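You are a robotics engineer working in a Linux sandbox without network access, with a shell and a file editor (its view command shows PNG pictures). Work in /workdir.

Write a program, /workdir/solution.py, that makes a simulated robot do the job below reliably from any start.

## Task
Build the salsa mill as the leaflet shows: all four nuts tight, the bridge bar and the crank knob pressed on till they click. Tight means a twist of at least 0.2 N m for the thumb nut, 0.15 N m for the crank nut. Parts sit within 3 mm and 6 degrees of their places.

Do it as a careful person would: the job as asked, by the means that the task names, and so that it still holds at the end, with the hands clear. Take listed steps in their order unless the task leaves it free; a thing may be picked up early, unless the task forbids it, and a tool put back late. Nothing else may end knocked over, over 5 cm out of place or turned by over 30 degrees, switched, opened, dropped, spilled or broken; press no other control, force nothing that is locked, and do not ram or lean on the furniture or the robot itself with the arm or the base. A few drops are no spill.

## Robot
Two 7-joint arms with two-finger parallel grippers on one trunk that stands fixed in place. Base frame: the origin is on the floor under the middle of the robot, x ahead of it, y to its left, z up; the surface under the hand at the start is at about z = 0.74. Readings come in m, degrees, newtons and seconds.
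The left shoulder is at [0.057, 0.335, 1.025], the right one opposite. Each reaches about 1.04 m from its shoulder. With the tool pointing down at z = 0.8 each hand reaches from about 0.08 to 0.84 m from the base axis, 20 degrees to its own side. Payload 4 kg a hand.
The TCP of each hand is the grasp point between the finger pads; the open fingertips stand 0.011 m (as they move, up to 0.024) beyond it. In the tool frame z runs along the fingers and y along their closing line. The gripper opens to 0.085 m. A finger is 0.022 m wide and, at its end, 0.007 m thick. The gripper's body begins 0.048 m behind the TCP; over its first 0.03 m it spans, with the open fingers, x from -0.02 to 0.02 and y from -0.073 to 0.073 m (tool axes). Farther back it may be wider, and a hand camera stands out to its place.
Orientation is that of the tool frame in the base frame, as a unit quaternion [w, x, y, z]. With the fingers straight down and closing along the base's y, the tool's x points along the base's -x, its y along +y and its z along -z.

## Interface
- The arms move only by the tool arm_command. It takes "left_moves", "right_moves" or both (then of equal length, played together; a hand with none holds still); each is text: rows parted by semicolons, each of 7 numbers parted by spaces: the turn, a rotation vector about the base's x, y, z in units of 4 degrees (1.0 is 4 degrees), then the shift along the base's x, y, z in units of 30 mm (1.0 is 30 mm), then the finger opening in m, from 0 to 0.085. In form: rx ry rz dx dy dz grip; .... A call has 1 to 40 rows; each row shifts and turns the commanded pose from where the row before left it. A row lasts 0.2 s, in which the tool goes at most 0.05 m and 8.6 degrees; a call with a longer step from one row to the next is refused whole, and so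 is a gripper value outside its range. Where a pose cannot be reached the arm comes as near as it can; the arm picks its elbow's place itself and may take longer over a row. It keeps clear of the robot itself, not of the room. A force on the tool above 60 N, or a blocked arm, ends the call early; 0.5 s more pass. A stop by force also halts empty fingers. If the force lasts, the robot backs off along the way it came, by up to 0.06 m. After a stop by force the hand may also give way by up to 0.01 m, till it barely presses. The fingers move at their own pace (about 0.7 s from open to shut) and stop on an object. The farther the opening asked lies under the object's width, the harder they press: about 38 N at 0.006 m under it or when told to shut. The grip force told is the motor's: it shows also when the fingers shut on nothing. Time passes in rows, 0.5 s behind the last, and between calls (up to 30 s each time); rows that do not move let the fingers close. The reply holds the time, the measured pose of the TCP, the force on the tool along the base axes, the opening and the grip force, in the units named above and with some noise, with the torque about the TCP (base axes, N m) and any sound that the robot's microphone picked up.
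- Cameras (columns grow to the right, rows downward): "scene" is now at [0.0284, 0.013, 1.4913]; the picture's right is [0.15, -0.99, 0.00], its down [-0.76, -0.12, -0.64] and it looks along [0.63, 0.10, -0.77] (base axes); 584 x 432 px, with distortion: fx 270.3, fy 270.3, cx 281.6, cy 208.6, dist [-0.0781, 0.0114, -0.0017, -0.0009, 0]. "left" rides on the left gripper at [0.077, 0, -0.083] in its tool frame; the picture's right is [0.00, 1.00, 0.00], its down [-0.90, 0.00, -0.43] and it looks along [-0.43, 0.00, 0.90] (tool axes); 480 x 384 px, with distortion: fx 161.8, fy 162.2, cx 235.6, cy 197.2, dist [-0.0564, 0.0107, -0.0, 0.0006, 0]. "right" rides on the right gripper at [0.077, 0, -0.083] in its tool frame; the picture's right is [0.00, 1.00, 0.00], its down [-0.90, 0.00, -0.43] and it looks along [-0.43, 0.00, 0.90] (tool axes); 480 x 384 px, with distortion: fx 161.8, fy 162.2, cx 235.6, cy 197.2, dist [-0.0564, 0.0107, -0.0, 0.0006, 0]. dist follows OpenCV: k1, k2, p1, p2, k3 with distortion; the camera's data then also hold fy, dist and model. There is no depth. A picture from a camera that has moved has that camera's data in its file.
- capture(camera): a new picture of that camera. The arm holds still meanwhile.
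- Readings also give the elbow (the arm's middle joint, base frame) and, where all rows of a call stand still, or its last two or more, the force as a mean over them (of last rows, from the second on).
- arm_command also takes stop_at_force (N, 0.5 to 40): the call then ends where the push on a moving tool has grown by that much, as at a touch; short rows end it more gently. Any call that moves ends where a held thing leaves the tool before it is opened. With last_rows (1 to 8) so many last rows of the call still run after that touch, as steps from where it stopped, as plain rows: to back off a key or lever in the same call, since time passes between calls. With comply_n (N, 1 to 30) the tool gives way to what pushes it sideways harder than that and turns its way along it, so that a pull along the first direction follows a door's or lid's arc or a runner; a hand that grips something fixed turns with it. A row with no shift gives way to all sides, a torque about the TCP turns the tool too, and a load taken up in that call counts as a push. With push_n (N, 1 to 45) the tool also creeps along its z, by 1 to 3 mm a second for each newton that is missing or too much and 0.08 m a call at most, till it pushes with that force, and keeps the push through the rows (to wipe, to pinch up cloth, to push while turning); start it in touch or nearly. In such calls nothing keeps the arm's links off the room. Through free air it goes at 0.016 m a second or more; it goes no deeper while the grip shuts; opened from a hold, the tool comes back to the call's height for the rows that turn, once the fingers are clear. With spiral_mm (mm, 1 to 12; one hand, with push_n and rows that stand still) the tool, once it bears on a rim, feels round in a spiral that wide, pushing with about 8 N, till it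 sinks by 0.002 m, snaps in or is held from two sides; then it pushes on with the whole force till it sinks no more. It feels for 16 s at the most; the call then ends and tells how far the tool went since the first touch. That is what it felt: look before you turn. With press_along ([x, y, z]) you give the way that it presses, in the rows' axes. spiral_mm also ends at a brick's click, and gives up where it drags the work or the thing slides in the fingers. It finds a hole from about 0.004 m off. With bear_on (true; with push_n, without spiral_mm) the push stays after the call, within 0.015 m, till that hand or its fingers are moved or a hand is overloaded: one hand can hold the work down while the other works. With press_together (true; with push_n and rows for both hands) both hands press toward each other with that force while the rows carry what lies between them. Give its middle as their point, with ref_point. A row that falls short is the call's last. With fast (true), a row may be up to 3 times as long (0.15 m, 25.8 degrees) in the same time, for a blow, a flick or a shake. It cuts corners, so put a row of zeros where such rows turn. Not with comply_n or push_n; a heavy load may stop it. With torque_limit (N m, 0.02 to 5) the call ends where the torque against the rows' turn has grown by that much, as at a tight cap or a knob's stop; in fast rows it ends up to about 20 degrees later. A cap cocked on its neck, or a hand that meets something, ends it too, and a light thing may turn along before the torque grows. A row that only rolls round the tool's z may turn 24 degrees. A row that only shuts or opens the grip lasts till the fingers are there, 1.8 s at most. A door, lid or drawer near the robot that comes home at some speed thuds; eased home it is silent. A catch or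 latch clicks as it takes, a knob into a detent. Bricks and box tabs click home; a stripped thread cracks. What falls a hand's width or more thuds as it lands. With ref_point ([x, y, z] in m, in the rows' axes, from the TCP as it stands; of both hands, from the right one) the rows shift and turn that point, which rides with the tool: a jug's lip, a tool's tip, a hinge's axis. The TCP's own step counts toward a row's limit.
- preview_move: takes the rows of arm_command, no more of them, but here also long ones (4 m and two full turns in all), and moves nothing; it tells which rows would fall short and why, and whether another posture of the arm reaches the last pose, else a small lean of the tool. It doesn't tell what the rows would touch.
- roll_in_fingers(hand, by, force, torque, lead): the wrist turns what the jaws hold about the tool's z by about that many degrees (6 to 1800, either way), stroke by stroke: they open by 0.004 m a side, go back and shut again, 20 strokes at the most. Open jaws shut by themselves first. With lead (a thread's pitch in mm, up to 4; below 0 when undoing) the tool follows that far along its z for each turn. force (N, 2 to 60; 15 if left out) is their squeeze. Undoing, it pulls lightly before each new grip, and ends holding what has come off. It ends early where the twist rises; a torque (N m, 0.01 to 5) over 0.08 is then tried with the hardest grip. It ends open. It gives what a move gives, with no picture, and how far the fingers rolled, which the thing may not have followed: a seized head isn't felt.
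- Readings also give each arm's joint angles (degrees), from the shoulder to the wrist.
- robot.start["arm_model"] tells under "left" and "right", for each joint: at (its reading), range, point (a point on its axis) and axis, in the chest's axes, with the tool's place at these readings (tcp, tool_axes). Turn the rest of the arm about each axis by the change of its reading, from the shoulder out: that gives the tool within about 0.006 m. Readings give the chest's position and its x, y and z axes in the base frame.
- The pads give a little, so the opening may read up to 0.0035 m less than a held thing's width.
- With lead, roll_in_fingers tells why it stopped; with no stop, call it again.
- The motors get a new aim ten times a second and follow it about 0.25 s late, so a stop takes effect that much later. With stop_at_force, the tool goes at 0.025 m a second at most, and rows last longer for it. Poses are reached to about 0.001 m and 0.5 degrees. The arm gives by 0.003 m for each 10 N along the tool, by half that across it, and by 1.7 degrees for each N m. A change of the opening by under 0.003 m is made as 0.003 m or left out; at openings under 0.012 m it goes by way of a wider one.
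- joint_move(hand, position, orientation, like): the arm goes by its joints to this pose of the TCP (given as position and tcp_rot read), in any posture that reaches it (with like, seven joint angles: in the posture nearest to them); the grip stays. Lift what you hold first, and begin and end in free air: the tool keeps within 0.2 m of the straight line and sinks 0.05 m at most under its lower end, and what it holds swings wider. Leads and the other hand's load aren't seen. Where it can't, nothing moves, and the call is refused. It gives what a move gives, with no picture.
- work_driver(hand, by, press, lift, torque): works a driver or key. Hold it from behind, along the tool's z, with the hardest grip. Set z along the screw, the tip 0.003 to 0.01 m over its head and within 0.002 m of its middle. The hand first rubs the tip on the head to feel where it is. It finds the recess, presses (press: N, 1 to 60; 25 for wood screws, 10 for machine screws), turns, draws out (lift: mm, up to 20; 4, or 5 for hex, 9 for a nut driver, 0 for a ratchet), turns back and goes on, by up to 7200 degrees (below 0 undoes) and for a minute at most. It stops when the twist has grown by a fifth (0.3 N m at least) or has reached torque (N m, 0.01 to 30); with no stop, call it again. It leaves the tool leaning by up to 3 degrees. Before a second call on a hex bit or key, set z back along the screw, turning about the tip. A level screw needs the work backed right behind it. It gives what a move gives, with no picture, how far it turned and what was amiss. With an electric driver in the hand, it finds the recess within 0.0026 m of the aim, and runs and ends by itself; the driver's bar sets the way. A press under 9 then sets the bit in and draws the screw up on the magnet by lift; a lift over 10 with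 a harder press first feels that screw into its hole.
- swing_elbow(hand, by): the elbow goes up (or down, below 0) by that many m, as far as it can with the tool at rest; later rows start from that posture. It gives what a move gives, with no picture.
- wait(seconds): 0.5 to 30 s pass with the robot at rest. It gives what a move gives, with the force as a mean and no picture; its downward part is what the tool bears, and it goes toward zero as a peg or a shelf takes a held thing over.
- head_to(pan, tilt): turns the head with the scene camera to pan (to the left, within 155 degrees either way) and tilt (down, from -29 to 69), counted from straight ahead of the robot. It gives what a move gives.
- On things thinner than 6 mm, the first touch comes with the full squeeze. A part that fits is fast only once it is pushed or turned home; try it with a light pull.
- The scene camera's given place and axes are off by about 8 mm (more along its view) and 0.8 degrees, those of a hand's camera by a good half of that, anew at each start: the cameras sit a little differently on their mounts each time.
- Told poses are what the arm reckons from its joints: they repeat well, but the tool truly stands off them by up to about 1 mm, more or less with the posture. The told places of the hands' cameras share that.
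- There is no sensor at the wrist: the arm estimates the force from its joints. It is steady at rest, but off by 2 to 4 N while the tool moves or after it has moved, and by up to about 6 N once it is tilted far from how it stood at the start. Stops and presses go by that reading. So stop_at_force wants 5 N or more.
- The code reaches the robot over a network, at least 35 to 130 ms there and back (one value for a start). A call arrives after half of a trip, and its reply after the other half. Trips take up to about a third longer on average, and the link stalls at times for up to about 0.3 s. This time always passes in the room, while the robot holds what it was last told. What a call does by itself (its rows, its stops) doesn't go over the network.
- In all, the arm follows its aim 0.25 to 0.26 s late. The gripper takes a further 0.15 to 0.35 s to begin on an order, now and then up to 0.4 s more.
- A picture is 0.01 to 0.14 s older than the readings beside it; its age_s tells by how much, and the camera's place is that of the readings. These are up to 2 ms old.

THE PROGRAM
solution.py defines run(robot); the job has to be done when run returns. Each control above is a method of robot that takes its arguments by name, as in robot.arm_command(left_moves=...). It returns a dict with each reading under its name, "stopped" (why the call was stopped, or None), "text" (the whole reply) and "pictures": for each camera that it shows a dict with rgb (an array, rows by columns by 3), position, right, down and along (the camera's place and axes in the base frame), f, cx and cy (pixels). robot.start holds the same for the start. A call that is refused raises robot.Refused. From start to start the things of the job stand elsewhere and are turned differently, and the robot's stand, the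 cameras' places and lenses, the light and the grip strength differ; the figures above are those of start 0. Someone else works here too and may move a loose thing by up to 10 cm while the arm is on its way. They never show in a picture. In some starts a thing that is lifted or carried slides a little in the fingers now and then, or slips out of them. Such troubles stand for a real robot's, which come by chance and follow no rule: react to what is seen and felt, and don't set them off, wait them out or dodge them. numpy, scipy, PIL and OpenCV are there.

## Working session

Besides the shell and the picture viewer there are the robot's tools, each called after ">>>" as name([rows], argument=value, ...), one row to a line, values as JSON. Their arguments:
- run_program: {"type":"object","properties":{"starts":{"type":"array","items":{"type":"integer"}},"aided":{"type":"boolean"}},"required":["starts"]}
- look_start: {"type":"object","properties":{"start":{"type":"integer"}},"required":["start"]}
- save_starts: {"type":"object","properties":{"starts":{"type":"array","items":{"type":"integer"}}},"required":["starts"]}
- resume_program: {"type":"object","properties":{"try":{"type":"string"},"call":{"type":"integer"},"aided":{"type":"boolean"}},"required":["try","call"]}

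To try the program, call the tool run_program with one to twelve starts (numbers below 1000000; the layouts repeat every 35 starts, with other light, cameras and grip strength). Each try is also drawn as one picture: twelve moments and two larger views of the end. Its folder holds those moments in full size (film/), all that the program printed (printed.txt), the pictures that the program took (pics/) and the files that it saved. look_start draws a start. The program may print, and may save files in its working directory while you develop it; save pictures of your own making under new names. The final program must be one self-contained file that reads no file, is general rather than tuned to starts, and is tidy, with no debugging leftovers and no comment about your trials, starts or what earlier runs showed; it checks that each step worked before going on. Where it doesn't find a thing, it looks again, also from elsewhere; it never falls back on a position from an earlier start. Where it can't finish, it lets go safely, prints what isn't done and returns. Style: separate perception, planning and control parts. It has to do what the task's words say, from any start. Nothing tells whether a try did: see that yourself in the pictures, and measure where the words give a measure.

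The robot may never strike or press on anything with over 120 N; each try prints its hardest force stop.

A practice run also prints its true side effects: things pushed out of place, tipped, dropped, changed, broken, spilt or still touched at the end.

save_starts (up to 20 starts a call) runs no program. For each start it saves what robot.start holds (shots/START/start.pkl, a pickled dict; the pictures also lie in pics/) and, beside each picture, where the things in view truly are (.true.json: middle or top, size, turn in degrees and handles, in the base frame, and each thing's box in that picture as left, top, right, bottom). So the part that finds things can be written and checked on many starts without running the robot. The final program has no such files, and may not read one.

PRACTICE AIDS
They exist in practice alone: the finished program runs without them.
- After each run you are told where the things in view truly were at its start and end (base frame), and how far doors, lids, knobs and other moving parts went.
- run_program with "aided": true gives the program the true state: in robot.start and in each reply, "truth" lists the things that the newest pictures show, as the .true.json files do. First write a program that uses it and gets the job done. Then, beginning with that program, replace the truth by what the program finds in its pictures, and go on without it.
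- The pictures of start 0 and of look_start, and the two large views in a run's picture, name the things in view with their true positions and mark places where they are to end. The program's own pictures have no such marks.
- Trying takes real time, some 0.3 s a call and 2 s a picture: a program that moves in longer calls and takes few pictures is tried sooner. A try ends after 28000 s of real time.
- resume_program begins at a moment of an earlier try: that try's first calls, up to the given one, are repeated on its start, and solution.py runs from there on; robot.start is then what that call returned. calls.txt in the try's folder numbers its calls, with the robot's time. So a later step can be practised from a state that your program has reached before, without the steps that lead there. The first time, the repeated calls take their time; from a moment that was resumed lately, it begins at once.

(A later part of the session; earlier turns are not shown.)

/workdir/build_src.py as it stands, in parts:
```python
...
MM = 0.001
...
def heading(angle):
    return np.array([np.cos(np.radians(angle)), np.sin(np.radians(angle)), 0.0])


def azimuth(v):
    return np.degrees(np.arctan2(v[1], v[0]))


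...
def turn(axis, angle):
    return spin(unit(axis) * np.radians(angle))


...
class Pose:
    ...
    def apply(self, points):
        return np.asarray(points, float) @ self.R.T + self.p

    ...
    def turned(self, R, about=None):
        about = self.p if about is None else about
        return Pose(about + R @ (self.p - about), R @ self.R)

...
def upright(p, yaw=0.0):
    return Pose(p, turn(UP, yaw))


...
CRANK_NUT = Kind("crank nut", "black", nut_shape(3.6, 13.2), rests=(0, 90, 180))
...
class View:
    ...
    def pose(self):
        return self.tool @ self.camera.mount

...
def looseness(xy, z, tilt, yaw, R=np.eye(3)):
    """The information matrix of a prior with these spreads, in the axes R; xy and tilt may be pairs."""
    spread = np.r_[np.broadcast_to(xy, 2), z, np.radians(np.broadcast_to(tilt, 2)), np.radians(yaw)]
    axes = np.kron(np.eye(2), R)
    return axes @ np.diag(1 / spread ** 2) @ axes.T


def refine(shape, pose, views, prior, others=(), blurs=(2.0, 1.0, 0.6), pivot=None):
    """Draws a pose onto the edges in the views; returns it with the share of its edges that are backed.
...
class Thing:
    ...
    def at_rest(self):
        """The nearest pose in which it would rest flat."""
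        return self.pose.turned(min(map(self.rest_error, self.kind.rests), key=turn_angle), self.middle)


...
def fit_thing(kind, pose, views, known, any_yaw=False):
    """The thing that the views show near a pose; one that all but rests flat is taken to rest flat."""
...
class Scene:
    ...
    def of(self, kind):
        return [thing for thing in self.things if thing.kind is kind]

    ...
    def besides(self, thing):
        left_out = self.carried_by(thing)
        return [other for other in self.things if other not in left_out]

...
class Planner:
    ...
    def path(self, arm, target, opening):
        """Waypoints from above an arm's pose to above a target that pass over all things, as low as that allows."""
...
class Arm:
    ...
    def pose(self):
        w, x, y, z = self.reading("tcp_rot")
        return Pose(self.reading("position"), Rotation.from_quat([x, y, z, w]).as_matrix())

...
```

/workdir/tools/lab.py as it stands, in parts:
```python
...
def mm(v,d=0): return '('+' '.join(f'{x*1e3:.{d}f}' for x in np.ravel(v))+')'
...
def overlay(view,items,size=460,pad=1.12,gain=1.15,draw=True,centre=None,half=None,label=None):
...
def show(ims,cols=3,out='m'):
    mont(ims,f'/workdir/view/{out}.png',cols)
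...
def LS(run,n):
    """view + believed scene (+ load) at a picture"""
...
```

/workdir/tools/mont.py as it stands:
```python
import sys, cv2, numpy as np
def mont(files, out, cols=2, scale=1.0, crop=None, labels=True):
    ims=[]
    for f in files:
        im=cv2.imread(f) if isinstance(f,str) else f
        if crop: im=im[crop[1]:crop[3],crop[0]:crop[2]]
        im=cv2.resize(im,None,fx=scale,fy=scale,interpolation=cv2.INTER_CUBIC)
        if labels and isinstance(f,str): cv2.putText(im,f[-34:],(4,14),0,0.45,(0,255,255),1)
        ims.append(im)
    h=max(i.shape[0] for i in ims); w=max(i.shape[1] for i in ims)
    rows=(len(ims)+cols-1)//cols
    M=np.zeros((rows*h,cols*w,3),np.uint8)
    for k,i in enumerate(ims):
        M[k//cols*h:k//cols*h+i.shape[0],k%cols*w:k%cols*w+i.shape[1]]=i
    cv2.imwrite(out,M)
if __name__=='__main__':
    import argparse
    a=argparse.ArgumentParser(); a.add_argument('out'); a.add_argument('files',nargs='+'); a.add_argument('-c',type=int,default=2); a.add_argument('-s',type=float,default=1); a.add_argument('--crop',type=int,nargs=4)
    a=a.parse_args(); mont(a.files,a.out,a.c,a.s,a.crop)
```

```bash
cd /workdir; cat tools/lab.py; cat tools/ov.py; sed -n 850,925p runs/025_start81/trace.txt | cut -c1-200
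```

```text
import sys, glob, pickle, os
sys.path.insert(0,'/workdir/tools')
_src=''.join(open(f).read() for f in sorted(glob.glob('/workdir/src/*.py')))
exec(compile(_src,'/workdir/build_src.py','exec')); open('/workdir/build_src.py','w').write(_src)
from mont import mont
VERB=[True]
def note(*a):
    if VERB[0]: print(*a)
def mm(v,d=0): return '('+' '.join(f'{x*1e3:.{d}f}' for x in np.ravel(v))+')'
np.set_printoptions(precision=4, suppress=True, linewidth=170)
def q2R(q): return Rotation.from_quat([q[1], q[2], q[3], q[0]]).as_matrix()
def overlay(view,items,size=460,pad=1.12,gain=1.15,draw=True,centre=None,half=None,label=None):
    if centre is None:
        uv=np.vstack([view.project(p.apply(s.cloud)) for s,p in items[:1]]); uv=uv[uv[:,0]>-500]
        if not len(uv): uv=np.array([[0,0],[480,384]])
        centre=(uv.min(0)+uv.max(0))/2; half=min(max((uv.max(0)-uv.min(0)).max()/2*pad+3,12),260)
    k=size/2/half
    M=np.array([[k,0,size/2-k*centre[0]],[0,k,size/2-k*centre[1]]])
    im=cv2.convertScaleAbs(cv2.warpAffine(view.rgb[:,:,::-1],M,(size,size),flags=cv2.INTER_CUBIC),alpha=gain)
    for s,p in (items if draw else []):
        P,_,_,o=s.edges(p.local(view.pose.p)); P=p.apply(P); ok=view.shows(P,[(a,b) for a,b in items if b is not p])
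        for q,oo in zip(view.project(P[ok])@M[:,:2].T+M[:,2],o[ok]):
            cv2.circle(im,(int(q[0]*8),int(q[1]*8)),8,(0,255,0) if oo else (255,200,0),-1,cv2.LINE_AA,3)
    cv2.putText(im,label or getattr(view,'name',''),(4,16),0,0.55,(255,0,255),2)
    return im
def fit_circle(views,shape,pose,r,z,at=(0,0),fixz=False):
    out=[]
    for blur in (1.5,1.0,0.6,0.5):
        A=[];O=[];S=[]
        class C:
            middle=np.zeros(3)
            def edges(s,eye):
                P,o=Lathe([(0,0),(1,0),(0,1)],at).ring(r*MM,z*MM,1*MM)
                ok=shape.first_hit(eye,P-eye)>1-0.003/np.linalg.norm(eye-P,axis=1)
                return P[ok],np.cross(UP,o)[ok],o[ok],np.ones(ok.sum(),bool)
        e=Edges(C(),pose,views,2.5*blur+1)
        if e.count<10: return '(-)'
        o=pose.local(e.points)-[at[0]*MM,at[1]*MM,0]; o[:,2]=0; o=unit(o)@pose.R.T
        J=np.c_[(e.motion[:,:3]*o).sum(1),e.motion[:,:3]@pose.axis]*MM; x=np.zeros(2)
        for it in range(8):
            w=e.strengths*np.exp(-0.5*((e.offsets-(J@x)[:,None])/blur)**2); w/=w.sum(1,keepdims=True)+0.25
            x=np.linalg.solve((J*w.sum(1)[:,None]).T@J+np.diag([1e-3,1e6 if fixz else 1e-1]),J.T@(w*e.offsets).sum(1))
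        r+=x[0]; z+=x[1]
    return f'({r:.1f},{z:.1f}|{w.sum(1).mean():.2f})'
def mkview(q,cam=None):
    if cam is None:
        cam=Camera()
        if q.get('mount'): cam.mount=Pose(*q['mount'])
        if q.get('grey') is not None: cam.grey=q['grey']
    v=View(q['pic'],cam,q['tcp'],q['w']); v.truth=q.get('truth'); v.arm=q['hand']; return v
def LV(run,n):
    v=mkview(pickle.load(open(sorted(glob.glob(f'/workdir/runs/{run}*/v/{n:04d}.pkl'),key=len)[0],'rb'))); v.name=f'{run[:3]}:{n}'; return v
def raw(v,s=1.0,gain=1.15):
    im=cv2.convertScaleAbs(cv2.resize(v.rgb[:,:,::-1],None,fx=s,fy=s,interpolation=cv2.INTER_CUBIC),alpha=gain); cv2.putText(im,getattr(v,'name',''),(4,16),0,0.55,(255,0,255),2); return im
def show(ims,cols=3,out='m'):
    mont(ims,f'/workdir/view/{out}.png',cols)
NAMES={'mill base':'base','catch bowl':'bowl','mill leg':'leg','carrier ring':'ring','hopper':'hopper','sieve disc':'sieve','paddle rotor':'rotor','coil spring':'spring','crank arm':'crank','thumb nut':'thumb nut','bridge bar':'bar','crank nut':'crank nut','crank knob':'knob'}
def data(s):
    D=pickle.load(open('/workdir/tools/data.pkl','rb'))[s]; V=[]; C={h:Camera() for h in ('left','right')}
    for f in sorted(glob.glob(f"/workdir/runs/{D['run']}/v/*.pkl")):
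        q=pickle.load(open(f,'rb'))
        if q['hand']!='scene':
            v=mkview(q,C[q['hand']]); v.name=f"{s}:{int(f[-8:-4])}"; V.append(v)
    for h in C: C[h].mount=Pose(*D[h]); C[h].grey=table_grey([v for v in V if v.arm==h])
    return V,[dict(t,kind=NAMES[t['name']]) for t in D['truth'] if t['name'] in NAMES]
def survey_only(V):
    return [v for h in ('left','right') for v in [v for v in V if v.arm==h][:-5]]
STARTS=[0,1,2,3,4,5,6,7,11,13,14,15,16,17,18,19]
def tpose(t):
    off={'ring':(0,-.011),'crank':(-.032,0)}.get(t['kind'],(0,0))
    return upright([*t['centre'][:2], t['foot_top_z'][0]], t['yaw'])@Pose([off[0], off[1], 0])
KINDS={k.name:k for k in PARTS}; SHAPES={k.name:k.shape for k in PARTS}
ALL={k.name:k for k in PARTS+[LEAFLET]+list(BOARDS.values())}
def LS(run,n):
    """view + believed scene (+ load) at a picture"""
    q=pickle.load(open(sorted(glob.glob(f'/workdir/runs/{run}*/v/{n:04d}.pkl'),key=len)[0],'rb')); v=mkview(q); v.name=f'{run}:{n}'
    S=Scene(); S.low,S.high=q['bounds']; S.things=[Thing(ALL[a],Pose(p,R)) for a,p,R,h in q['things']]
    for t,(a,p,R,h) in zip(S.things,q['things']): t.host=None if h is None else S.things[h]
    L=None
    if q['load']:
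        i,p,R,pin_,w=q['load']; L=Load.__new__(Load); L.thing,L.hold,L.pinched,L.width=S.things[i],Pose(p,R),pin_,w; L.thing.pose=v.tool@L.hold
    return v,S,L
import sys; sys.path.insert(0,'/workdir/tools')
from lab import *
import argparse
a=argparse.ArgumentParser(); a.add_argument('run'); a.add_argument('n',nargs='+',type=int); a.add_argument('-k',default='base'); a.add_argument('-c',type=int,default=3); a.add_argument('-s',type=int,default=460); a.add_argument('-p',type=float,default=1.12); a.add_argument('-r',action='store_true'); a.add_argument('-g',type=float,default=1.15)
a=a.parse_args()
if os.path.exists('/workdir/view/m.png'): os.remove('/workdir/view/m.png')
ims=[]
for n in a.n:
    v,S,L=LS(a.run,n)
    c=[t for t in S.things if t.kind.name==a.k] or S.things
    t=L.thing if L and L.thing in c else min(c,key=lambda t:norm(t.middle-v.tool.p))
    items=[(t.kind.shape,t.pose)]+[(o.kind.shape,o.pose) for o in S.things if o is not t and o.near(t,0.02) and o.kind in PARTS]
    if a.r: ims.append(overlay(v,items,a.s,a.p,a.g,draw=False))
    ims.append(overlay(v,items,a.s,a.p,a.g))
show(ims,a.c)
== #651 [3062/149]   mill 0.62 (0.8 -1.5 0.3) 0.0 (546.4 101.8 740.3)
== #651 [3063/150]   part rotor 0.55 (-0.3 -0.1 -0.0) 0.5 0.0
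== #651 [3063/150] sits crank 0.69 (-1.5 0.3 0.2) 6.7 [(0.71, '(-2 0 0)'), (0.58, '(-1 -2 2)'), (0.43, '(5 0 14)')]
== #651 [3063/150] inspected crank (546 102 922) off (-1.5 0.3 0.2) 6.4 0.67
#652 t=1892 l arm_20  p=(448.7 559.9 1048.6) F=[-1.3, 1.5, -1.3] Tz=0.04 w=85.1 q=[-14, 20, 24, 82, -8, 79, 38] 
#653 t=1896 r arm_14  p=(500.0 -360.1 852.5) F=[0.2, 1.2, -1.5] Tz=-0.03 w=84.8 q=[10, 32, 21, 104, -16, 47, 58] 
#654 t=1899 r arm_12 stop=15 p=(500.1 -360.7 801.9) F=[0.9, 1.5, -0.8] Tz=-0.09 w=84.8 q=[9, 38, 20, 106, -19, 39, 62] 
#655 t=1900 r wait1 seco=0.5 p=(500.2 -360.6 802.2) F=[0.7, 1.6, -0.7] Tz=-0.09 w=84.8 q=[9, 38, 20, 106, -19, 39, 62] 
#656 pic r
#657 t=1905 r arm_18  p=(499.8 -358.9 802.0) F=[-0.9, -0.4, -1.3] Tz=0.04 w=84.8 q=[26, 44, 46, 107, -42, 48, -18] 
#658 t=1906 r wait1 seco=0.5 p=(499.9 -358.9 802.2) F=[-1.0, -0.3, -1.2] Tz=0.02 w=84.8 q=[26, 43, 46, 107, -42, 48, -18] 
#659 pic r
== #659 [3079/152] find crank nut 27 [(0.46, '(500 -360 749)', 14), (0.46, '(500 -360 749)', 14)] 1
== #659 [3079/152] inspected crank nut (499 -361 741) off (-48.8 -462.8 -196.0) 14.1 132.97
== #659 [3080/154] plan crank nut right seat 2.2 lean [19, 30] open (40)
#661 t=1916 r arm_24  p=(504.8 -378.1 808.5) F=[0.6, 0.2, -2.5] Tz=-0.04 w=40.9 q=[-17, 42, 1, 97, -22, 53, 113] 
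#662 t=1917 r wait1 seco=0.5 p=(504.9 -378.1 808.6) F=[0.5, 0.2, -2.6] Tz=-0.07 w=40.9 q=[-17, 42, 1, 97, -22, 53, 113] 
#663 pic r
== #663 [3088/154] still there crank nut 0.49 (0.4 0.5 -0.2) 0.2
#664 t=1919 r arm_5 stop=12 p=(502.2 -371.3 789.6) F=[0.1, -0.5, -1.5] Tz=-0.05 w=40.9 q=[-17, 44, 0, 99, -22, 50, 113] 
#665 t=1920 r arm_4 stop=12 p=(502.6 -368.5 779.1) F=[1.0, 0.6, -2.6] Tz=0.14 w=40.9 q=[-17, 45, 0, 99, -23, 48, 114] 
#666 t=1922 r arm_3 stop=12 p=(502.2 -365.0 771.9) F=[-0.5, 0.9, -1.0] Tz=0.12 w=40.9 q=[-17, 45, -1, 99, -23, 47, 114] 
#667 t=1923 r arm_1  p=(502.1 -365.1 771.8) F=[-0.6, 0.8, -0.7] Tz=0.1 w=29.7 q=[-17, 45, -1, 99, -23, 47, 114] 
#668 t=1924 r arm_1  p=(502.1 -365.1 771.8) F=[-0.4, 0.8, -0.8] Tz=0.11 w=40.9 q=[-17, 45, -1, 99, -23, 47, 114] 
#669 t=1927 r arm_10 stop=20 p=(505.3 -378.4 809.6) F=[0.3, -1.2, -1.1] Tz=0.08 w=40.9 q=[-18, 42, 0, 97, -22, 53, 112] 
== #669 [3095/154] SETBACK the fingers did not close on the crank nut as planned
#670 t=1930 r arm_8  p=(500.1 -358.8 804.0) F=[0.3, -0.3, -1.2] Tz=0.16 w=85.1 q=[1, 36, 7, 106, -6, 38, 110] 
#671 t=1931 r wait1 seco=0.5 p=(500.1 -358.8 803.9) F=[0.3, -0.2, -1.2] Tz=0.17 w=85.1 q=[1, 37, 7, 106, -6, 38, 110] 
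#672 pic r
#673 t=1935 r arm_18  p=(499.9 -359.3 803.9) F=[-1.5, 1.6, -0.5] Tz=0.06 w=85.1 q=[18, 40, 34, 107, -32, 43, 33] 
#674 t=1936 r wait1 seco=0.5 p=(499.9 -359.3 804.1) F=[-1.5, 1.8, -0.6] Tz=0.08 w=85.1 q=[18, 40, 34, 107, -32, 43, 33] 
#675 pic r
== #675 [3104/157] find crank nut 27 [(0.42, '(501 -358 746)', 12), (0.42, '(501 -358 746)', 11)] 1
== #675 [3104/157] inspected crank nut (502 -357 738) off (-45.7 -458.2 -199.0) 12.0 131.57
== #675 [3116/168] plan crank nut right seat 10.6 lean [12, 0] open (35)
#677 t=1954 r arm_15  p=(496.5 -370.7 811.1) F=[-1.1, 2.6, -2.1] Tz=-0.04 w=35.6 q=[17, 42, 47, 111, -55, 53, -21] 
#678 t=1956 r wait1 seco=0.5 p=(496.7 -370.8 811.2) F=[-1.0, 2.5, -2.2] Tz=-0.04 w=35.6 q=[17, 42, 47, 111, -55, 53, -21] 
#679 pic r
== #679 [3128/168] still there crank nut 0.47 (-1.0 -0.4 0.7) 1.0
#680 t=1958 r arm_5 stop=12 p=(495.5 -368.2 792.5) F=[-0.6, -1.7, 0.2] Tz=0.05 w=35.6 q=[16, 44, 44, 112, -59, 51, -18] 
#681 t=1959 r arm_4 stop=12 p=(497.8 -366.1 780.5) F=[-0.8, -0.1, -1.1] Tz=0.17 w=35.6 q=[14, 45, 43, 112, -61, 50, -16] 
#682 t=1960 r arm_3 stop=12 p=(497.7 -364.2 773.1) F=[-0.6, -0.1, -1.4] Tz=0.06 w=35.6 q=[14, 46, 42, 112, -61, 50, -16] 
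#683 t=1961 r arm_1  p=(497.7 -364.1 773.1) F=[-0.7, -0.2, -1.3] Tz=0.05 w=29.0 q=[14, 46, 42, 112, -61, 50, -16] 
#684 t=1964 r arm_10 stop=20 p=(497.5 -363.6 812.4) F=[0.9, 0.8, -2.8] Tz=0.05 w=29.0 q=[16, 42, 45, 111, -56, 53, -21] 
#685 t=1965 r wait1 seco=0.5 p=(497.4 -363.7 812.2) F=[0.8, 0.7, -2.8] Tz=0.06 w=29.0 q=[16, 42, 45, 111, -56, 53, -21] 
#686 pic r
== #686 [3136/168] in hand crank nut 0.63 6 (-0.0 0.0 2.1) [1.8 0.6 0.3]
#687 t=1971 r arm_23  p=(547.2 99.7 997.5) F=[0.2, 0.1, -1.8] Tz=0.01 w=29.0 q=[54, 54, 46, 37, -37, 96, -71] 
#688 t=1972 r wait1 seco=0.5 p=(547.2 99.5 997.7) F=[0.2, 0.1, -1.9] Tz=0.04 w=29.0 q=[54, 54, 46, 37, -37, 96, -71] 
#689 pic r
== #689 [3144/168] in hand crank nut 0.61 6 (0.2 0.2 -0.0) [ 2.7 -1.5  0. ]
== #689 [3144/168]   mill 0.58 (0.2 -0.1 -0.8) 0.1 (546.6 101.7 739.5)
== #689 [3144/168]   part rotor 0.53 (0.2 0.2 -0.0) 0.6 0.0
== #689 [3144/168]   part crank 0.66 (0.5 -0.6 0.0) 1.1 0.0
#690 t=1974 r arm_4 stop=12 p=(546.5 101.1 986.1) F=[-0.3, 0.6, -0.9] Tz=0.09 w=29.0 q=[57, 52, 47, 46, -36, 89, -68] 
#691 t=1975 r arm_3 stop=12 p=(546.5 100.5 977.5) F=[-0.5, 0.8, -0.7] Tz=0.0 w=29.0 q=[57, 52, 46, 47, -36, 87, -67] 
#692 t=1977 r arm_5 stop=10 p=(547.2 100.0 973.9) F=[-2.1, -0.2, 7.9] Tz=-0.13 w=29.0 q=[59, 52, 48, 49, -37, 86, -67] 
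== #692 [3152/169] lowered False (0.7 -0.4 4.6)
#693 t=1978 r arm_1  p=(547.5 99.6 973.8) F=[-1.3, 0.2, -1.4] Tz=-0.11 w=37.6 q=[59, 52, 48, 49, -37, 86, -67] 
#694 t=1981 r arm_9 stop=20 p=(543.4 98.5 1006.8) F=[0.4, 0.1, -2.0] Tz=-0.11 w=37.6 q=[57, 50, 48, 44, -36, 91, -69] 
#695 t=1987 r arm_26  p=(448.5 -559.1 1050.1) F=[-1.0, 0.0, -1.9] Tz=0.13 w=37.6 q=[2, 24, 50, 82, -19, 82, 49] 
#696 t=1991 l arm_19  p=(548.2 102.0 1000.7) F=[-0.2, 1.0, -0.6] Tz=0.03 w=85.1 q=[25, 34, 1, 68, -1, 78, 36] 
#697 t=1992 l wait1 seco=0.5 p=(548.1 102.2 1000.9) F=[-0.2, 1.1, -0.5] Tz=0.03 w=85.1 q=[25, 34, 1, 68, -1, 78, 36] 
#698 pic l
#699 t=1997 l arm_18  p=(548.5 102.9 999.5) F=[-0.1, 3.6, -1.3] Tz=0.0 w=85.1 q=[37, 34, 23, 69, -13, 79, -55] 
#700 t=1998 l wait1 seco=0.5 p=(548.6 102.9 999.7) F=[0.0, 3.5, -1.5] Tz=0.01 w=85.1 q=[37, 34, 23, 69, -13, 79, -55] 
#701 pic l
== #701 [3174/169]   mill 0.61 (0.1 0.1 0.5) -0.2 (546.7 101.8 740.1)
== #701 [3174/170]   part rotor 0.48 (-0.1 -0.2 -0.0) -0.9 0.0
== #701 [3175/170]   part crank 0.55 (0.1 -0.5 -0.0) -0.2 0.0
== #701 [3175/170] sits crank nut 0.29 (3.1 0.7 1.5) 1.9 [(0.28, '(3 1 5)'), (0.21, '(-0 -0 17)'), (0.23, '(0 1 20)')]
== #701 [3183/178] find crank nut 26 [(0.5, '(585 107 865)', 0), (0.5, '(585 107 865)', 0)] 1
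== #701 [3183/178] inspected crank nut (585 107 857) off (36.7 5.3 -80.5) 0.0 17.9
== #701 [3267/261] SETBACK no grasp is within reach
#702 t=2030 l arm_6  p=(583.9 107.0 962.7) F=[-1.0, 1.8, 1.4] Tz=-0.01 w=85.1 q=[34, 40, 22, 66, -14, 76, -54] 
#703 t=2032 l arm_5 stop=15 p=(584.8 107.0 945.2) F=[0.1, 3.3, 0.7] Tz=0.17 w=85.1 q=[34, 40, 22, 68, -14, 74, -53] 
```

```bash
cd /workdir; export OMP_NUM_THREADS=1; cat > /tmp/a.py <<'E'
import sys; sys.path.insert(0,'/workdir/tools')
from lab import *
import re
ims=[]
for run in ['025_start35','025_start36','025_start38','025_start41','025_start43','025_start44']:
    tr=open(f'runs/{run}/trace.txt').read()
    n=int(re.search(r'== #(\d+) \S+ still there crank nut',tr).group(1))
    v,S,L=LS(run,n)
    t=S.of(CRANK_NUT)[0]
    ims.append(overlay(v,[(t.kind.shape,t.pose)],320,1.3,2.0,draw=False))
    n=int(re.search(r'== #(\d+) \S+ inspected crank nut',tr).group(1))
    v,S,L=LS(run,n)
    ims.append(overlay(v,[(t.kind.shape,t.pose)],320,1.3,2.0,draw=False))
    print([ (x['name'],x['size'],x['yaw']) for x in v.truth if x['name']=='crank nut'])
show(ims,4)
E
python3 /tmp/a.py
```

```text
[('crank nut', [0.028, 0.028, 0.016], -38.0)]
[('crank nut', [0.028, 0.028, 0.016], 135.0)]
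[('crank nut', [0.028, 0.028, 0.016], 135.0)]
[('crank nut', [0.028, 0.028, 0.016], -49.0)]
[('crank nut', [0.028, 0.028, 0.016], 130.0)]
[('crank nut', [0.028, 0.028, 0.016], -91.0)]
```

View /workdir/view/m.png

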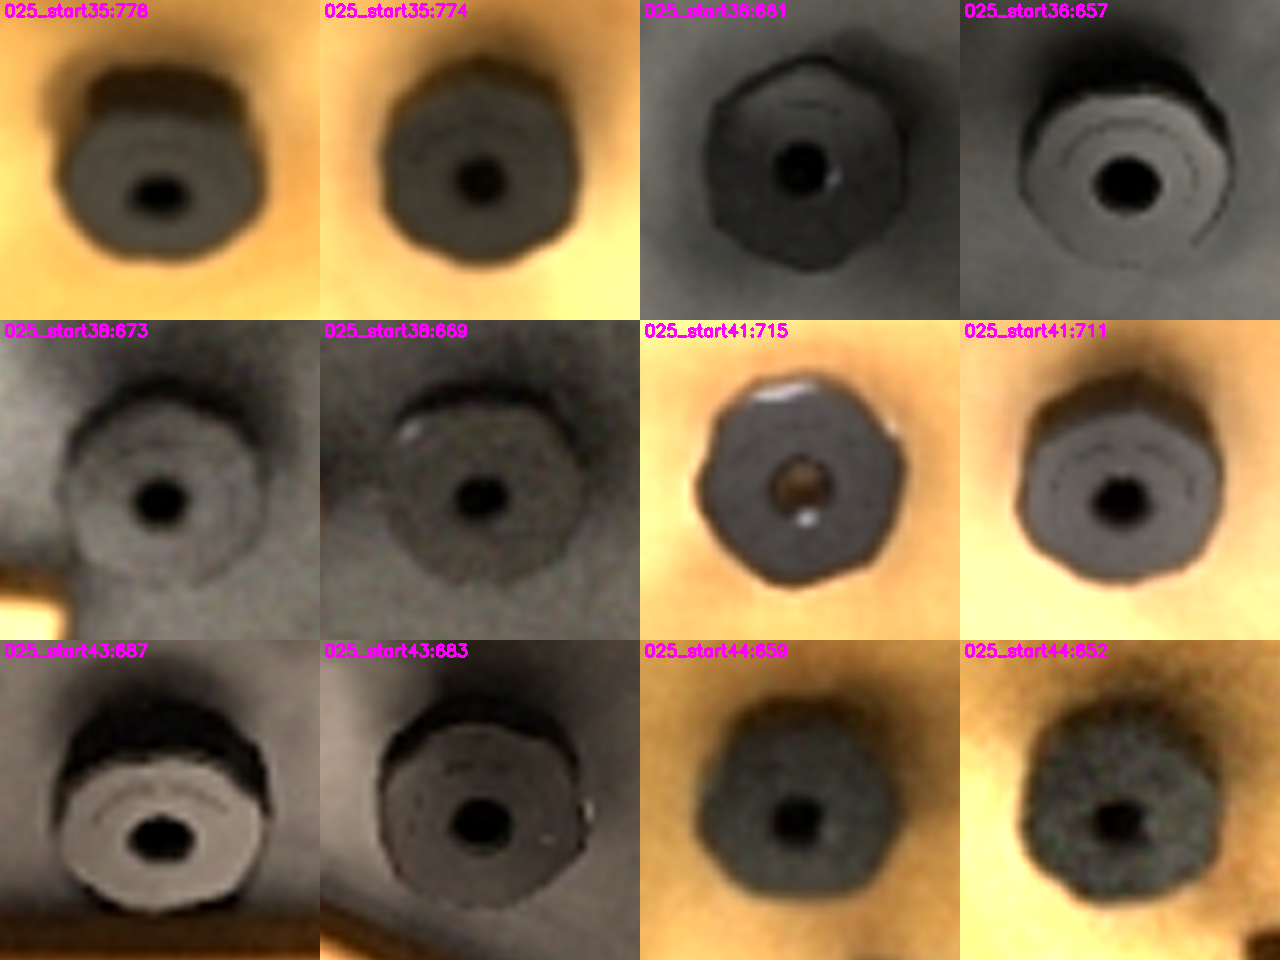

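```bash
cd /workdir; export OMP_NUM_THREADS=1; cat > /tmp/a.py <<'E'
import sys; sys.path.insert(0,'/workdir/tools')
from lab import *
import time
ims=[]
for ns in ([656,659],[672,675],[656,659,663],[656,659,672,675]):
    V=[LS('025_start81',n)[0] for n in ns]; v,S,L=LS('025_start81',ns[-1])
    t=S.of(CRANK_NUT)[0]
    tr=[x for x in v.truth if x['name']=='crank nut']; print(ns,[(x['centre'],x.get('tilt'),x['yaw']) for x in tr], mm(t.middle), t.pose.tilt)
    fits=[]; t0=time.time()
    for tilt in (25,45):
        for az in range(0,360,45):
            seed=t.at_rest().turned(turn(heading(az),tilt),t.middle)
            f=fit_thing(CRANK_NUT,seed,V,S.besides(t)); fits.append(f)
    fits.sort(key=lambda f:-f.score)
    print(round(time.time()-t0,1),[(round(f.score,2),mm(f.middle),round(f.pose.tilt),round(azimuth(f.pose.axis))) for f in fits[:6]])
    if len(ns)==2:
        for v in V: ims+= [overlay(v,[(CRANK_NUT.shape,fits[0].pose)],320,1.4,2.0,draw=d) for d in (False,True)]
show(ims,4)
E
python3 /tmp/a.py
```

```text
[656, 659] [([0.502, -0.359, 0.752], 42, -172.0)] (500 -360 747) 9.943009679116118
0.4 [(0.49, '(502 -359 751)', 40, -132), (0.49, '(502 -359 751)', 40, -132), (0.46, '(501 -358 749)', 31, -134), (0.4, '(500 -358 749)', 26, -71), (0.39, '(500 -358 749)', 25, -69), (0.39, '(500 -360 750)', 19, 64)]
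[672, 675] [([0.502, -0.36, 0.752], 42, -171.0)] (500 -359 749) 13.965252227730064
0.4 [(0.47, '(502 -359 752)', 39, -135), (0.47, '(502 -359 752)', 39, -135), (0.39, '(502 -358 748)', 22, -114), (0.39, '(501 -359 749)', 16, -73), (0.38, '(502 -357 750)', 46, -107), (0.37, '(503 -360 752)', 31, 136)]
[656, 659, 663] [([0.502, -0.359, 0.752], 42, -172.0)] (500 -360 749) 14.118310223173276
0.6 [(0.47, '(502 -359 751)', 41, -132), (0.47, '(502 -358 751)', 40, -133), (0.47, '(502 -358 751)', 40, -133), (0.47, '(500 -359 749)', 14, 40), (0.46, '(501 -358 750)', 37, -133), (0.41, '(500 -360 750)', 19, 53)]
[656, 659, 672, 675] [([0.502, -0.36, 0.752], 42, -171.0)] (500 -359 749) 13.965252227730064
0.8 [(0.47, '(502 -359 751)', 40, -133), (0.47, '(502 -359 751)', 40, -133), (0.38, '(501 -358 748)', 18, -86), (0.38, '(500 -358 749)', 21, -73), (0.37, '(502 -358 750)', 41, -116), (0.36, '(500 -360 750)', 19, 76)]
```

View /workdir/view/m.png

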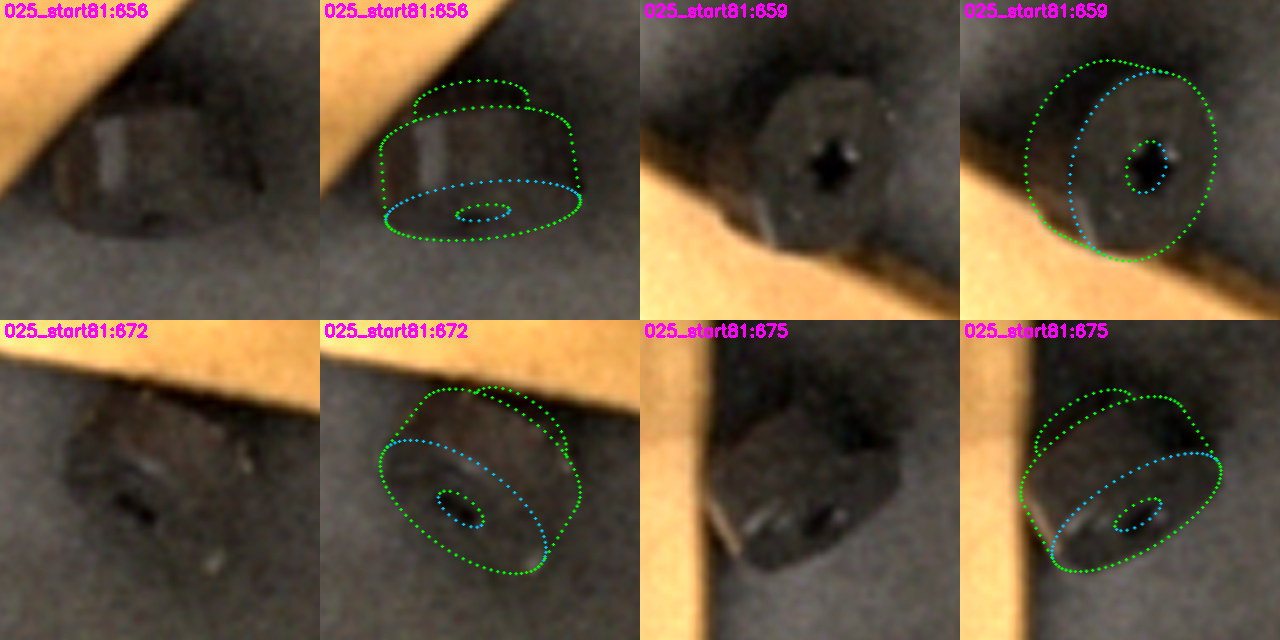

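```bash
cd /workdir; export OMP_NUM_THREADS=1; cat > /tmp/a.py <<'E'
import re,glob,collections
op=collections.defaultdict(list); low=collections.defaultdict(list); sc=collections.defaultdict(list)
for f in sorted(glob.glob('runs/0[12][0-9]_start*/trace.txt')):
    if f<'runs/018': continue
    L=open(f).read().splitlines(); kind=None; w=None; first=False; lastfind=None
    for l in L:
        m=re.search(r' w=([\d.]+)',l)
        if m: w=float(m.group(1))
        m=re.search(r'\] find (.+?) \d+ \[\(+([\d.]+)',l)
        if m: lastfind=(m.group(1),float(m.group(2)))
        m=re.search(r'\] plan (.+?) (left|right) (seat|aside)',l)
        if m:
            kind=m.group(1); seat=m.group(3); first=True
            if lastfind and lastfind[0]==kind: sc[kind].append(lastfind[1])
        if 'in hand' in l and first: op[kind].append(w); first=False
        m=re.search(r'lowered False \(\S+ \S+ (\S+)\)',l)
        if m and seat=='seat': low[kind].append(float(m.group(1)))
import numpy as np
for k in op: print(k,len(op[k]),'open',np.percentile(op[k],[0,5,50,95,100]).round(1),'| untouched z',np.sort(low[k])[-5:],'| score',np.percentile(sc[k],[0,5,15,50]).round(2))
E
python3 /tmp/a.py
cat > /tmp/b.py <<'E'
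import sys; sys.path.insert(0,'/workdir/tools')
from lab import *
ims=[]
for n in (686,689):
    v,S,L=LS('025_start81',n); pose=v.tool@L.hold; closing=v.tool.R[:,1]
    axes = upright((0, 0, 0), azimuth(closing) - 90).R
    prior = looseness((0.6 * MM, 0.7 * MM), 2.5 * MM, (2.5, 5), 2.5, axes)
    R=[]
    for sw in range(-45,46,15):
      for sx in (-20,-10,0,10,20):
        seed=pose.turned(turn(closing,sw)@turn(axes[:,0],sx),pose.apply(L.pinched))
        f,s=refine(CRANK_NUT.shape,seed,[v],prior,(),(2.5,1.5,1,0.6),L.pinched); R.append((round(s,2),sw,sx,round(f.tilt),f))
    R.sort(key=lambda r:-r[0]); print([r[:4] for r in R[:8]])
    ims+=[overlay(v,[(CRANK_NUT.shape,R[0][4])],320,1.5,2.0,draw=d) for d in (False,True)]
show(ims,4)
E
python3 /tmp/b.py
```

```text
spring 50 open [18.3 18.3 19.6 20.1 20.2] | untouched z [-0.9 -0.5 -0.5 -0.   0.1] | score [0.58 0.6  0.64 0.68]
bowl 63 open [3.6 3.8 4.7 5.3 5.3] | untouched z [0.3 0.3 0.4 0.4 0.5] | score [0.48 0.52 0.57 0.6 ]
leg 126 open [20.3 21.8 22.  22.1 22.1] | untouched z [2.2 2.2 2.2 2.3 2.4] | score [0.48 0.53 0.6  0.66]
ring 43 open [14.8 16.3 16.4 16.5 16.6] | untouched z [1.4 1.4 1.4 1.5 1.9] | score [0.54 0.56 0.58 0.65]
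thumb nut 132 open [25.1 25.2 25.6 26.1 26.1] | untouched z [0.1 0.1 0.5 0.5 1. ] | score [0.52 0.56 0.61 0.65]
hopper 42 open [2.2 2.3 2.4 3.5 3.6] | untouched z [0.3 0.3 0.3 0.3 0.6] | score [0.6  0.64 0.66 0.72]
sieve 52 open [15.5 15.5 15.9 16.1 16.1] | untouched z [0.4 0.4 0.5 0.6 0.9] | score [0.53 0.57 0.75 0.82]
rotor 48 open [ 5.5 12.7 12.8 13.  13. ] | untouched z [-0.3 -0.3 -0.1  0.   0.4] | score [0.56 0.6  0.65 0.7 ]
bar 48 open [25.5 25.8 26.  26.5 26.8] | untouched z [0.2 0.2 0.2 0.4 1.7] | score [0.59 0.68 0.71 0.78]
crank 41 open [ 8.1 21.8 22.  22.4 22.4] | untouched z [0.7 0.7 0.8 0.9 1.1] | score [0.58 0.64 0.64 0.7 ]
crank nut 42 open [26.6 27.2 27.6 28.1 29. ] | untouched z [0.4 0.4 0.6 0.9 4.6] | score [0.42 0.46 0.53 0.66]
knob 65 open [27.1 27.1 27.5 43.9 44.1] | untouched z [2.6 2.7 2.8 3.  4.2] | score [0.58 0.66 0.7  0.73]
[(0.79, 0, -20, 36), (0.76, -15, -20, 39), (0.74, -30, -20, 43), (0.72, -30, -10, 47), (0.72, -30, 0, 46), (0.72, -15, 0, 40), (0.71, -45, -10, 53), (0.7, -45, 10, 52)]
[(0.76, 0, -20, 25), (0.75, -15, -20, 27), (0.74, -30, -20, 32), (0.7, -30, 10, 37), (0.7, -15, 0, 28), (0.69, -45, -10, 42), (0.69, -45, 10, 41), (0.69, -30, -10, 35)]
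```

View /workdir/view/m.png

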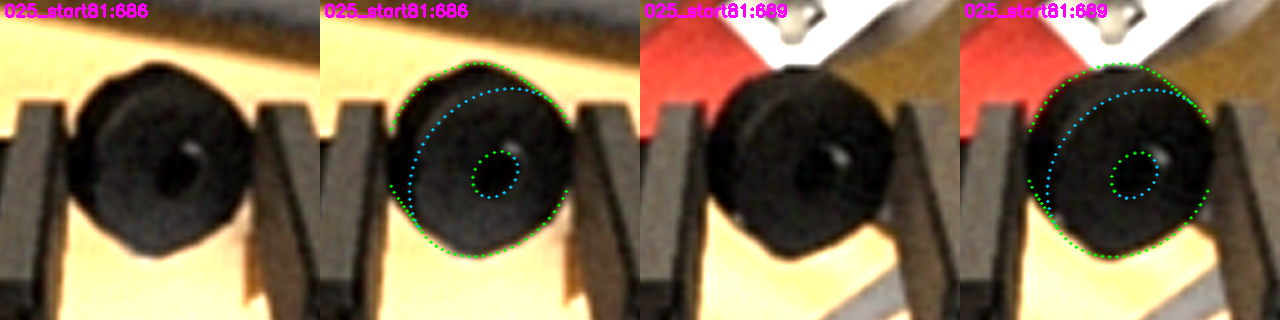

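```bash
cd /workdir; cat tools/x_crank.py; for s in 39 40 42 59; do echo "--- $s"; grep -E "X (gauge|reseat)" runs/025_start$s/trace.txt | cut -c1-170; done
```

```text
def _truth(self, arm=None):
    if arm: arm.look()
    T = {t['name']: t for t in self.link.truth}
    try:
        r = T['carrier ring']['yaw']; c = wrap(T['crank arm']['yaw'] - r); ro = wrap(T['paddle rotor']['yaw'] - r, 180)
        return f"c{c:.0f} r{ro:.0f} rel{c - ro:.0f} n{wrap(T['crank nut']['yaw'] - r - ro):.0f}"
    except KeyError as e:
        return f'? {e}'
_rc = Skills.reseat_crank
def _rc2(self, arm, holder, angle):
    before = _truth(self, arm); _rc(self, arm, holder, angle)
    note('X reseat', round(angle, 1), before, '->', _truth(self, arm))
Skills.reseat_crank = _rc2
_gc = Skills.gauge_crank
def _gc2(self, crank):
    s = _gc(self, crank); note('X gauge', round(s, 1), _truth(self)); return s
Skills.gauge_crank = _gc2
--- 39
== #762 [3856/174] X gauge 7.7 c-11 r-18 rel7 n17
== #786 [4071/177] X gauge -4.4 c-9 r-4 rel-5 n-109
== #821 [4408/178] X reseat 4.4 c-8 r-3 rel-5 n-108 -> c-6 r-4 rel-2 n17
== #843 [4602/182] X gauge 8.7 c-7 r-15 rel8 n17
== #867 [4761/184] X gauge -4.6 c-5 r0 rel-5 n-108
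== #902 [5027/185] X reseat 4.6 c-3 r2 rel-5 n-109 -> c-1 r1 rel-2 n18
== #924 [5221/190] X gauge 7.7 c-2 r-10 rel8 n17
== #948 [5407/192] X gauge -5.2 c0 r5 rel-5 n-109
== #983 [5659/193] X reseat 5.2 c0 r5 rel-5 n-107 -> c4 r6 rel-2 n21
== #1005 [5826/197] X gauge 7.8 c2 r-6 rel8 n17
== #1029 [5981/200] X gauge -5.1 c5 r10 rel-5 n-109
== #1055 [6135/201] X reseat 5.1 c6 r11 rel-5 n-109 -> c10 r11 rel-1 n142
--- 40
== #799 [3733/182] X gauge 7.6 c-10 r-16 rel6 n-36
== #824 [3948/185] X gauge 0.3 c-6 r-5 rel-1 n-120
== #868 [4358/186] X reseat -0.3 c-6 r-6 rel0 n-119 -> c-10 r-10 rel0 n-19
== #890 [4517/190] X gauge 9.2 c-11 r-19 rel8 n-20
== #914 [4677/193] X gauge -9.8 c-9 r-3 rel-6 n-141
== #949 [4929/193] X reseat 9.8 c-6 r-6 rel0 n-141 -> c-1 r-7 rel6 n-19
== #971 [5100/197] X gauge 9.3 c-4 r-12 rel8 n-21
== #995 [5261/200] X gauge 0.8 c-2 r-2 rel0 n-120
== #1039 [5571/201] X reseat -0.8 c-2 r-1 rel-1 n-119 -> c-5 r-2 rel-3 n-4
== #1061 [5722/205] X gauge 7.6 c-8 r-16 rel8 n-20
== #1085 [5876/207] X gauge -4.8 c-4 r1 rel-5 n-149
== #1120 [6073/208] X reseat 4.8 c-4 r1 rel-5 n-148 -> c-3 r1 rel-4 n-20
--- 42
== #782 [3972/146] X gauge 5.2 c-5 r-10 rel5 n138
== #806 [4230/149] X gauge -6.0 c0 r5 rel-5 n14
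== #841 [4513/150] X reseat 6.0 c0 r3 rel-3 n14 -> c4 r2 rel2 n151
== #863 [4711/154] X gauge 9.0 c2 r-8 rel10 n150
== #887 [4883/157] X gauge -5.3 c2 r7 rel-5 n24
== #922 [5166/158] X reseat 5.3 c2 r7 rel-5 n24 -> c6 r3 rel3 n152
== #944 [5356/162] X gauge 8.0 c4 r-4 rel8 n150
== #968 [5513/164] X gauge -4.9 c6 r11 rel-5 n24
== #1003 [5730/165] X reseat 4.9 c6 r11 rel-5 n24 -> c9 r13 rel-4 n145
== #1027 [5982/169] X gauge -0.2 c6 r7 rel-1 n3
--- 59
== #828 [4338/168] X gauge 4.8 c-7 r-12 rel5 n96
== #853 [4530/170] X gauge -5.5 c-5 r1 rel-6 n-28
== #889 [4746/171] X reseat 5.5 c-4 r1 rel-5 n-28 -> c1 r-1 rel2 n112
== #914 [5029/176] X gauge 4.7 c-1 r-6 rel5 n15
```

```bash
cd /workdir; n=$(grep -n "X gauge" runs/025_start40/trace.txt | sed -n 2p | cut -d: -f1); sed -n "$n,+75p" runs/025_start40/trace.txt | grep -v "pic\|wait\|  mill\|  part" | sed 's/ q=\[[^]]*\]//' | cut -c1-230
```

```text
== #824 [3948/185] X gauge 0.3 c-6 r-5 rel-1 n-120
#826 t=2309 l arm_8  p=(516.7 121.7 1001.2) F=[1.3, 0.0, 0.2] Tz=0.11 w=38.0 
#829 t=2316 r arm_23  p=(489.7 11.4 980.2) F=[-0.3, -1.7, -0.8] Tz=-0.04 w=35.2 
#830 t=2318 r arm_8 stop=12 p=(491.3 35.4 962.0) F=[0.3, -2.1, -1.7] Tz=-0.01 w=35.2 
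#831 t=2319 r arm_4 stop=12 p=(492.9 44.6 955.0) F=[0.5, -2.4, -0.4] Tz=0.0 w=35.2 
#832 t=2320 r arm_3 stop=12 p=(493.3 52.0 950.5) F=[-0.2, -1.8, -1.4] Tz=0.04 w=35.2 
#833 t=2322 r arm_1  p=(493.2 51.9 950.7) F=[-0.5, -2.9, -1.1] Tz=0.0 w=10.3 
#834 t=2323 l arm_5 stop=12 p=(517.1 121.6 980.8) F=[0.3, 0.3, 0.9] Tz=0.11 w=38.0 
#835 t=2324 l arm_4 stop=12 p=(517.2 121.4 970.0) F=[-0.3, 0.8, 0.8] Tz=0.01 w=38.0 
#836 t=2326 l arm_3 stop=12 p=(516.6 122.0 961.9) F=[-0.6, 1.1, 0.0] Tz=0.11 w=38.0 
#839 t=2330 l arm_10  p=(517.5 121.8 981.6) F=[-0.3, -0.9, 0.6] Tz=0.14 w=38.0 
#840 t=2330 l arm_2 stop=12 p=(516.3 122.6 981.7) F=[0.1, -0.8, -1.6] Tz=0.14 w=38.0 
#841 t=2332 l arm_4 stop=12 p=(516.3 121.8 970.0) F=[0.2, 0.0, 0.8] Tz=0.16 w=38.0 
#842 t=2333 l arm_3 stop=12 p=(516.0 121.5 962.5) F=[0.7, 0.1, 1.4] Tz=0.14 w=38.0 
#843 t=2334 l arm_1  p=(516.1 121.7 962.4) F=[0.3, -0.3, 0.3] Tz=0.11 w=28.1 
#844 t=2340 l arm_24 push=20 bear=True p=(517.0 121.9 961.9) F=[-5.2, 2.0, 20.5] Tz=0.13 w=28.1 
#845 t=2341 r arm_2  p=(493.5 52.0 951.0) F=[0.5, -1.6, -1.2] Tz=0.08 w=10.3 
#846 t=2346 l arm_24 push=20 torq=0.26 p=(517.8 121.9 961.2) F=[-3.3, 2.9, 21.3] Tz=0.09 w=27.6 
#847 t=2348 l arm_1  p=(518.1 121.9 961.1) F=[0.4, 0.7, 0.7] Tz=0.08 w=38.4 
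#848 t=2348 l arm_2  p=(516.9 122.2 985.1) F=[1.2, 0.4, -0.2] Tz=0.08 w=38.4 
#849 t=2353 l arm_19  p=(516.7 121.6 981.0) F=[1.3, 0.8, 0.4] Tz=0.13 w=38.4 
#850 t=2354 l arm_2 stop=12 p=(516.6 122.4 982.1) F=[0.1, -0.3, 0.6] Tz=0.09 w=38.4 
#851 t=2355 l arm_4 stop=12 p=(516.7 121.6 969.8) F=[-0.1, -0.2, 1.7] Tz=0.18 w=38.4 
#852 t=2356 l arm_3 stop=12 p=(516.4 121.7 962.4) F=[1.2, 2.0, 2.3] Tz=0.13 w=38.4 
#853 t=2358 l arm_1  p=(516.4 121.7 962.6) F=[1.0, 0.8, 2.5] Tz=0.13 w=28.1 
#854 t=2363 l arm_24 push=20 bear=True p=(516.8 121.8 962.5) F=[-2.5, 2.1, 19.8] Tz=0.09 w=28.1 
#855 t=2369 l arm_24 push=20 torq=0.26 p=(517.6 121.6 961.5) F=[-2.1, 2.4, 19.7] Tz=0.19 w=28.1 
#856 t=2371 l arm_1  p=(518.8 121.6 961.5) F=[-0.1, 0.2, 0.5] Tz=0.09 w=37.5 
#857 t=2372 l arm_2  p=(516.1 121.5 984.9) F=[1.0, 0.5, -0.5] Tz=0.05 w=37.5 
#858 t=2376 l arm_19  p=(515.8 121.8 981.3) F=[0.7, -0.3, 0.8] Tz=0.13 w=37.5 
#859 t=2377 l arm_2 stop=12 p=(516.8 121.8 982.4) F=[-0.2, -0.3, 0.0] Tz=0.07 w=37.5 
#860 t=2379 l arm_4 stop=12 p=(516.2 121.9 970.1) F=[0.9, -0.1, 1.2] Tz=0.11 w=37.5 
#861 t=2380 l arm_3 stop=12 p=(516.8 122.1 961.6) F=[0.5, 0.3, 2.6] Tz=0.09 w=37.5 
#862 t=2381 l arm_1  p=(516.8 121.8 961.9) F=[0.1, -0.8, 2.5] Tz=0.08 w=27.6 
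#863 t=2387 l arm_24 push=20 bear=True p=(517.4 121.9 961.9) F=[-1.8, 0.8, 19.6] Tz=0.08 w=27.6 
#864 t=2389 l arm_24 push=20 torq=0.26 p=(517.4 121.9 961.8) F=[-0.4, -1.0, 0.7] Tz=0.14 w=27.6 ['stopped in row 8 (left hand): the torque grew by the amount asked; the commanded pose is now the measured one']
#865 t=2390 l arm_1  p=(517.5 121.9 961.8) F=[0.4, -1.2, 0.2] Tz=0.16 w=38.4 
#866 t=2391 l arm_2  p=(518.2 121.7 997.1) F=[0.3, 0.6, -0.7] Tz=0.05 w=38.4 
== #868 [4358/186] X reseat -0.3 c-6 r-6 rel0 n-119 -> c-10 r-10 rel0 n-19
#869 t=2394 l arm_9  p=(517.2 121.7 981.7) F=[1.4, -0.2, 0.7] Tz=0.13 w=38.4 
#870 t=2396 l arm_2 stop=12 p=(517.2 121.7 981.5) F=[1.4, -0.2, 0.7] Tz=0.15 w=38.4 
#871 t=2397 l arm_4 stop=12 p=(516.5 121.6 969.2) F=[0.2, 0.7, 1.2] Tz=0.13 w=38.4 
#872 t=2398 l arm_3 stop=12 p=(516.8 121.6 961.7) F=[1.2, 0.4, 0.4] Tz=0.17 w=38.4 
#873 t=2411 l roll1 by=720 lead=1.0 torq=0.26 p=(518.0 121.9 962.3) F=[-0.4, -1.0, 1.6] Tz=0.11 w=41.2 ['fingers rolled: 12.0', 'strokes: 2', 'stopped: the twist at the wrist rose to the torque asked for']
#874 t=2412 l arm_1  p=(518.0 121.9 962.2) F=[-0.3, -0.8, 1.5] Tz=0.1 w=38.0 
#875 t=2414 l arm_9 stop=20 p=(517.1 121.3 1002.2) F=[1.0, 0.1, -1.4] Tz=0.06 w=38.0 
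#876 t=2416 r arm_1  p=(492.0 52.7 952.8) F=[0.4, -0.2, -0.9] Tz=0.15 w=35.2 
#877 t=2418 r arm_9 stop=20 p=(489.5 20.2 974.5) F=[0.3, -0.8, -1.6] Tz=-0.08 w=35.2 
#878 t=2423 r arm_23  p=(449.6 -559.9 1050.7) F=[-0.7, -1.4, -0.4] Tz=-0.06 w=35.2 
#879 t=2426 l arm_6  p=(516.6 122.4 988.8) F=[0.2, 0.3, 1.5] Tz=0.12 w=85.1 
#882 t=2431 l arm_18  p=(516.7 122.0 989.0) F=[0.0, 0.1, 0.3] Tz=0.12 w=85.1 
== #884 [4508/188] nut 0.7 (-1.1 0.7 -0.8)
#885 t=2437 l arm_11  p=(520.2 120.5 991.0) F=[0.4, 1.2, 1.0] Tz=0.04 w=85.1 
#888 t=2440 l arm_9  p=(504.2 128.0 988.8) F=[1.5, 0.9, 0.5] Tz=0.18 w=85.1 
```

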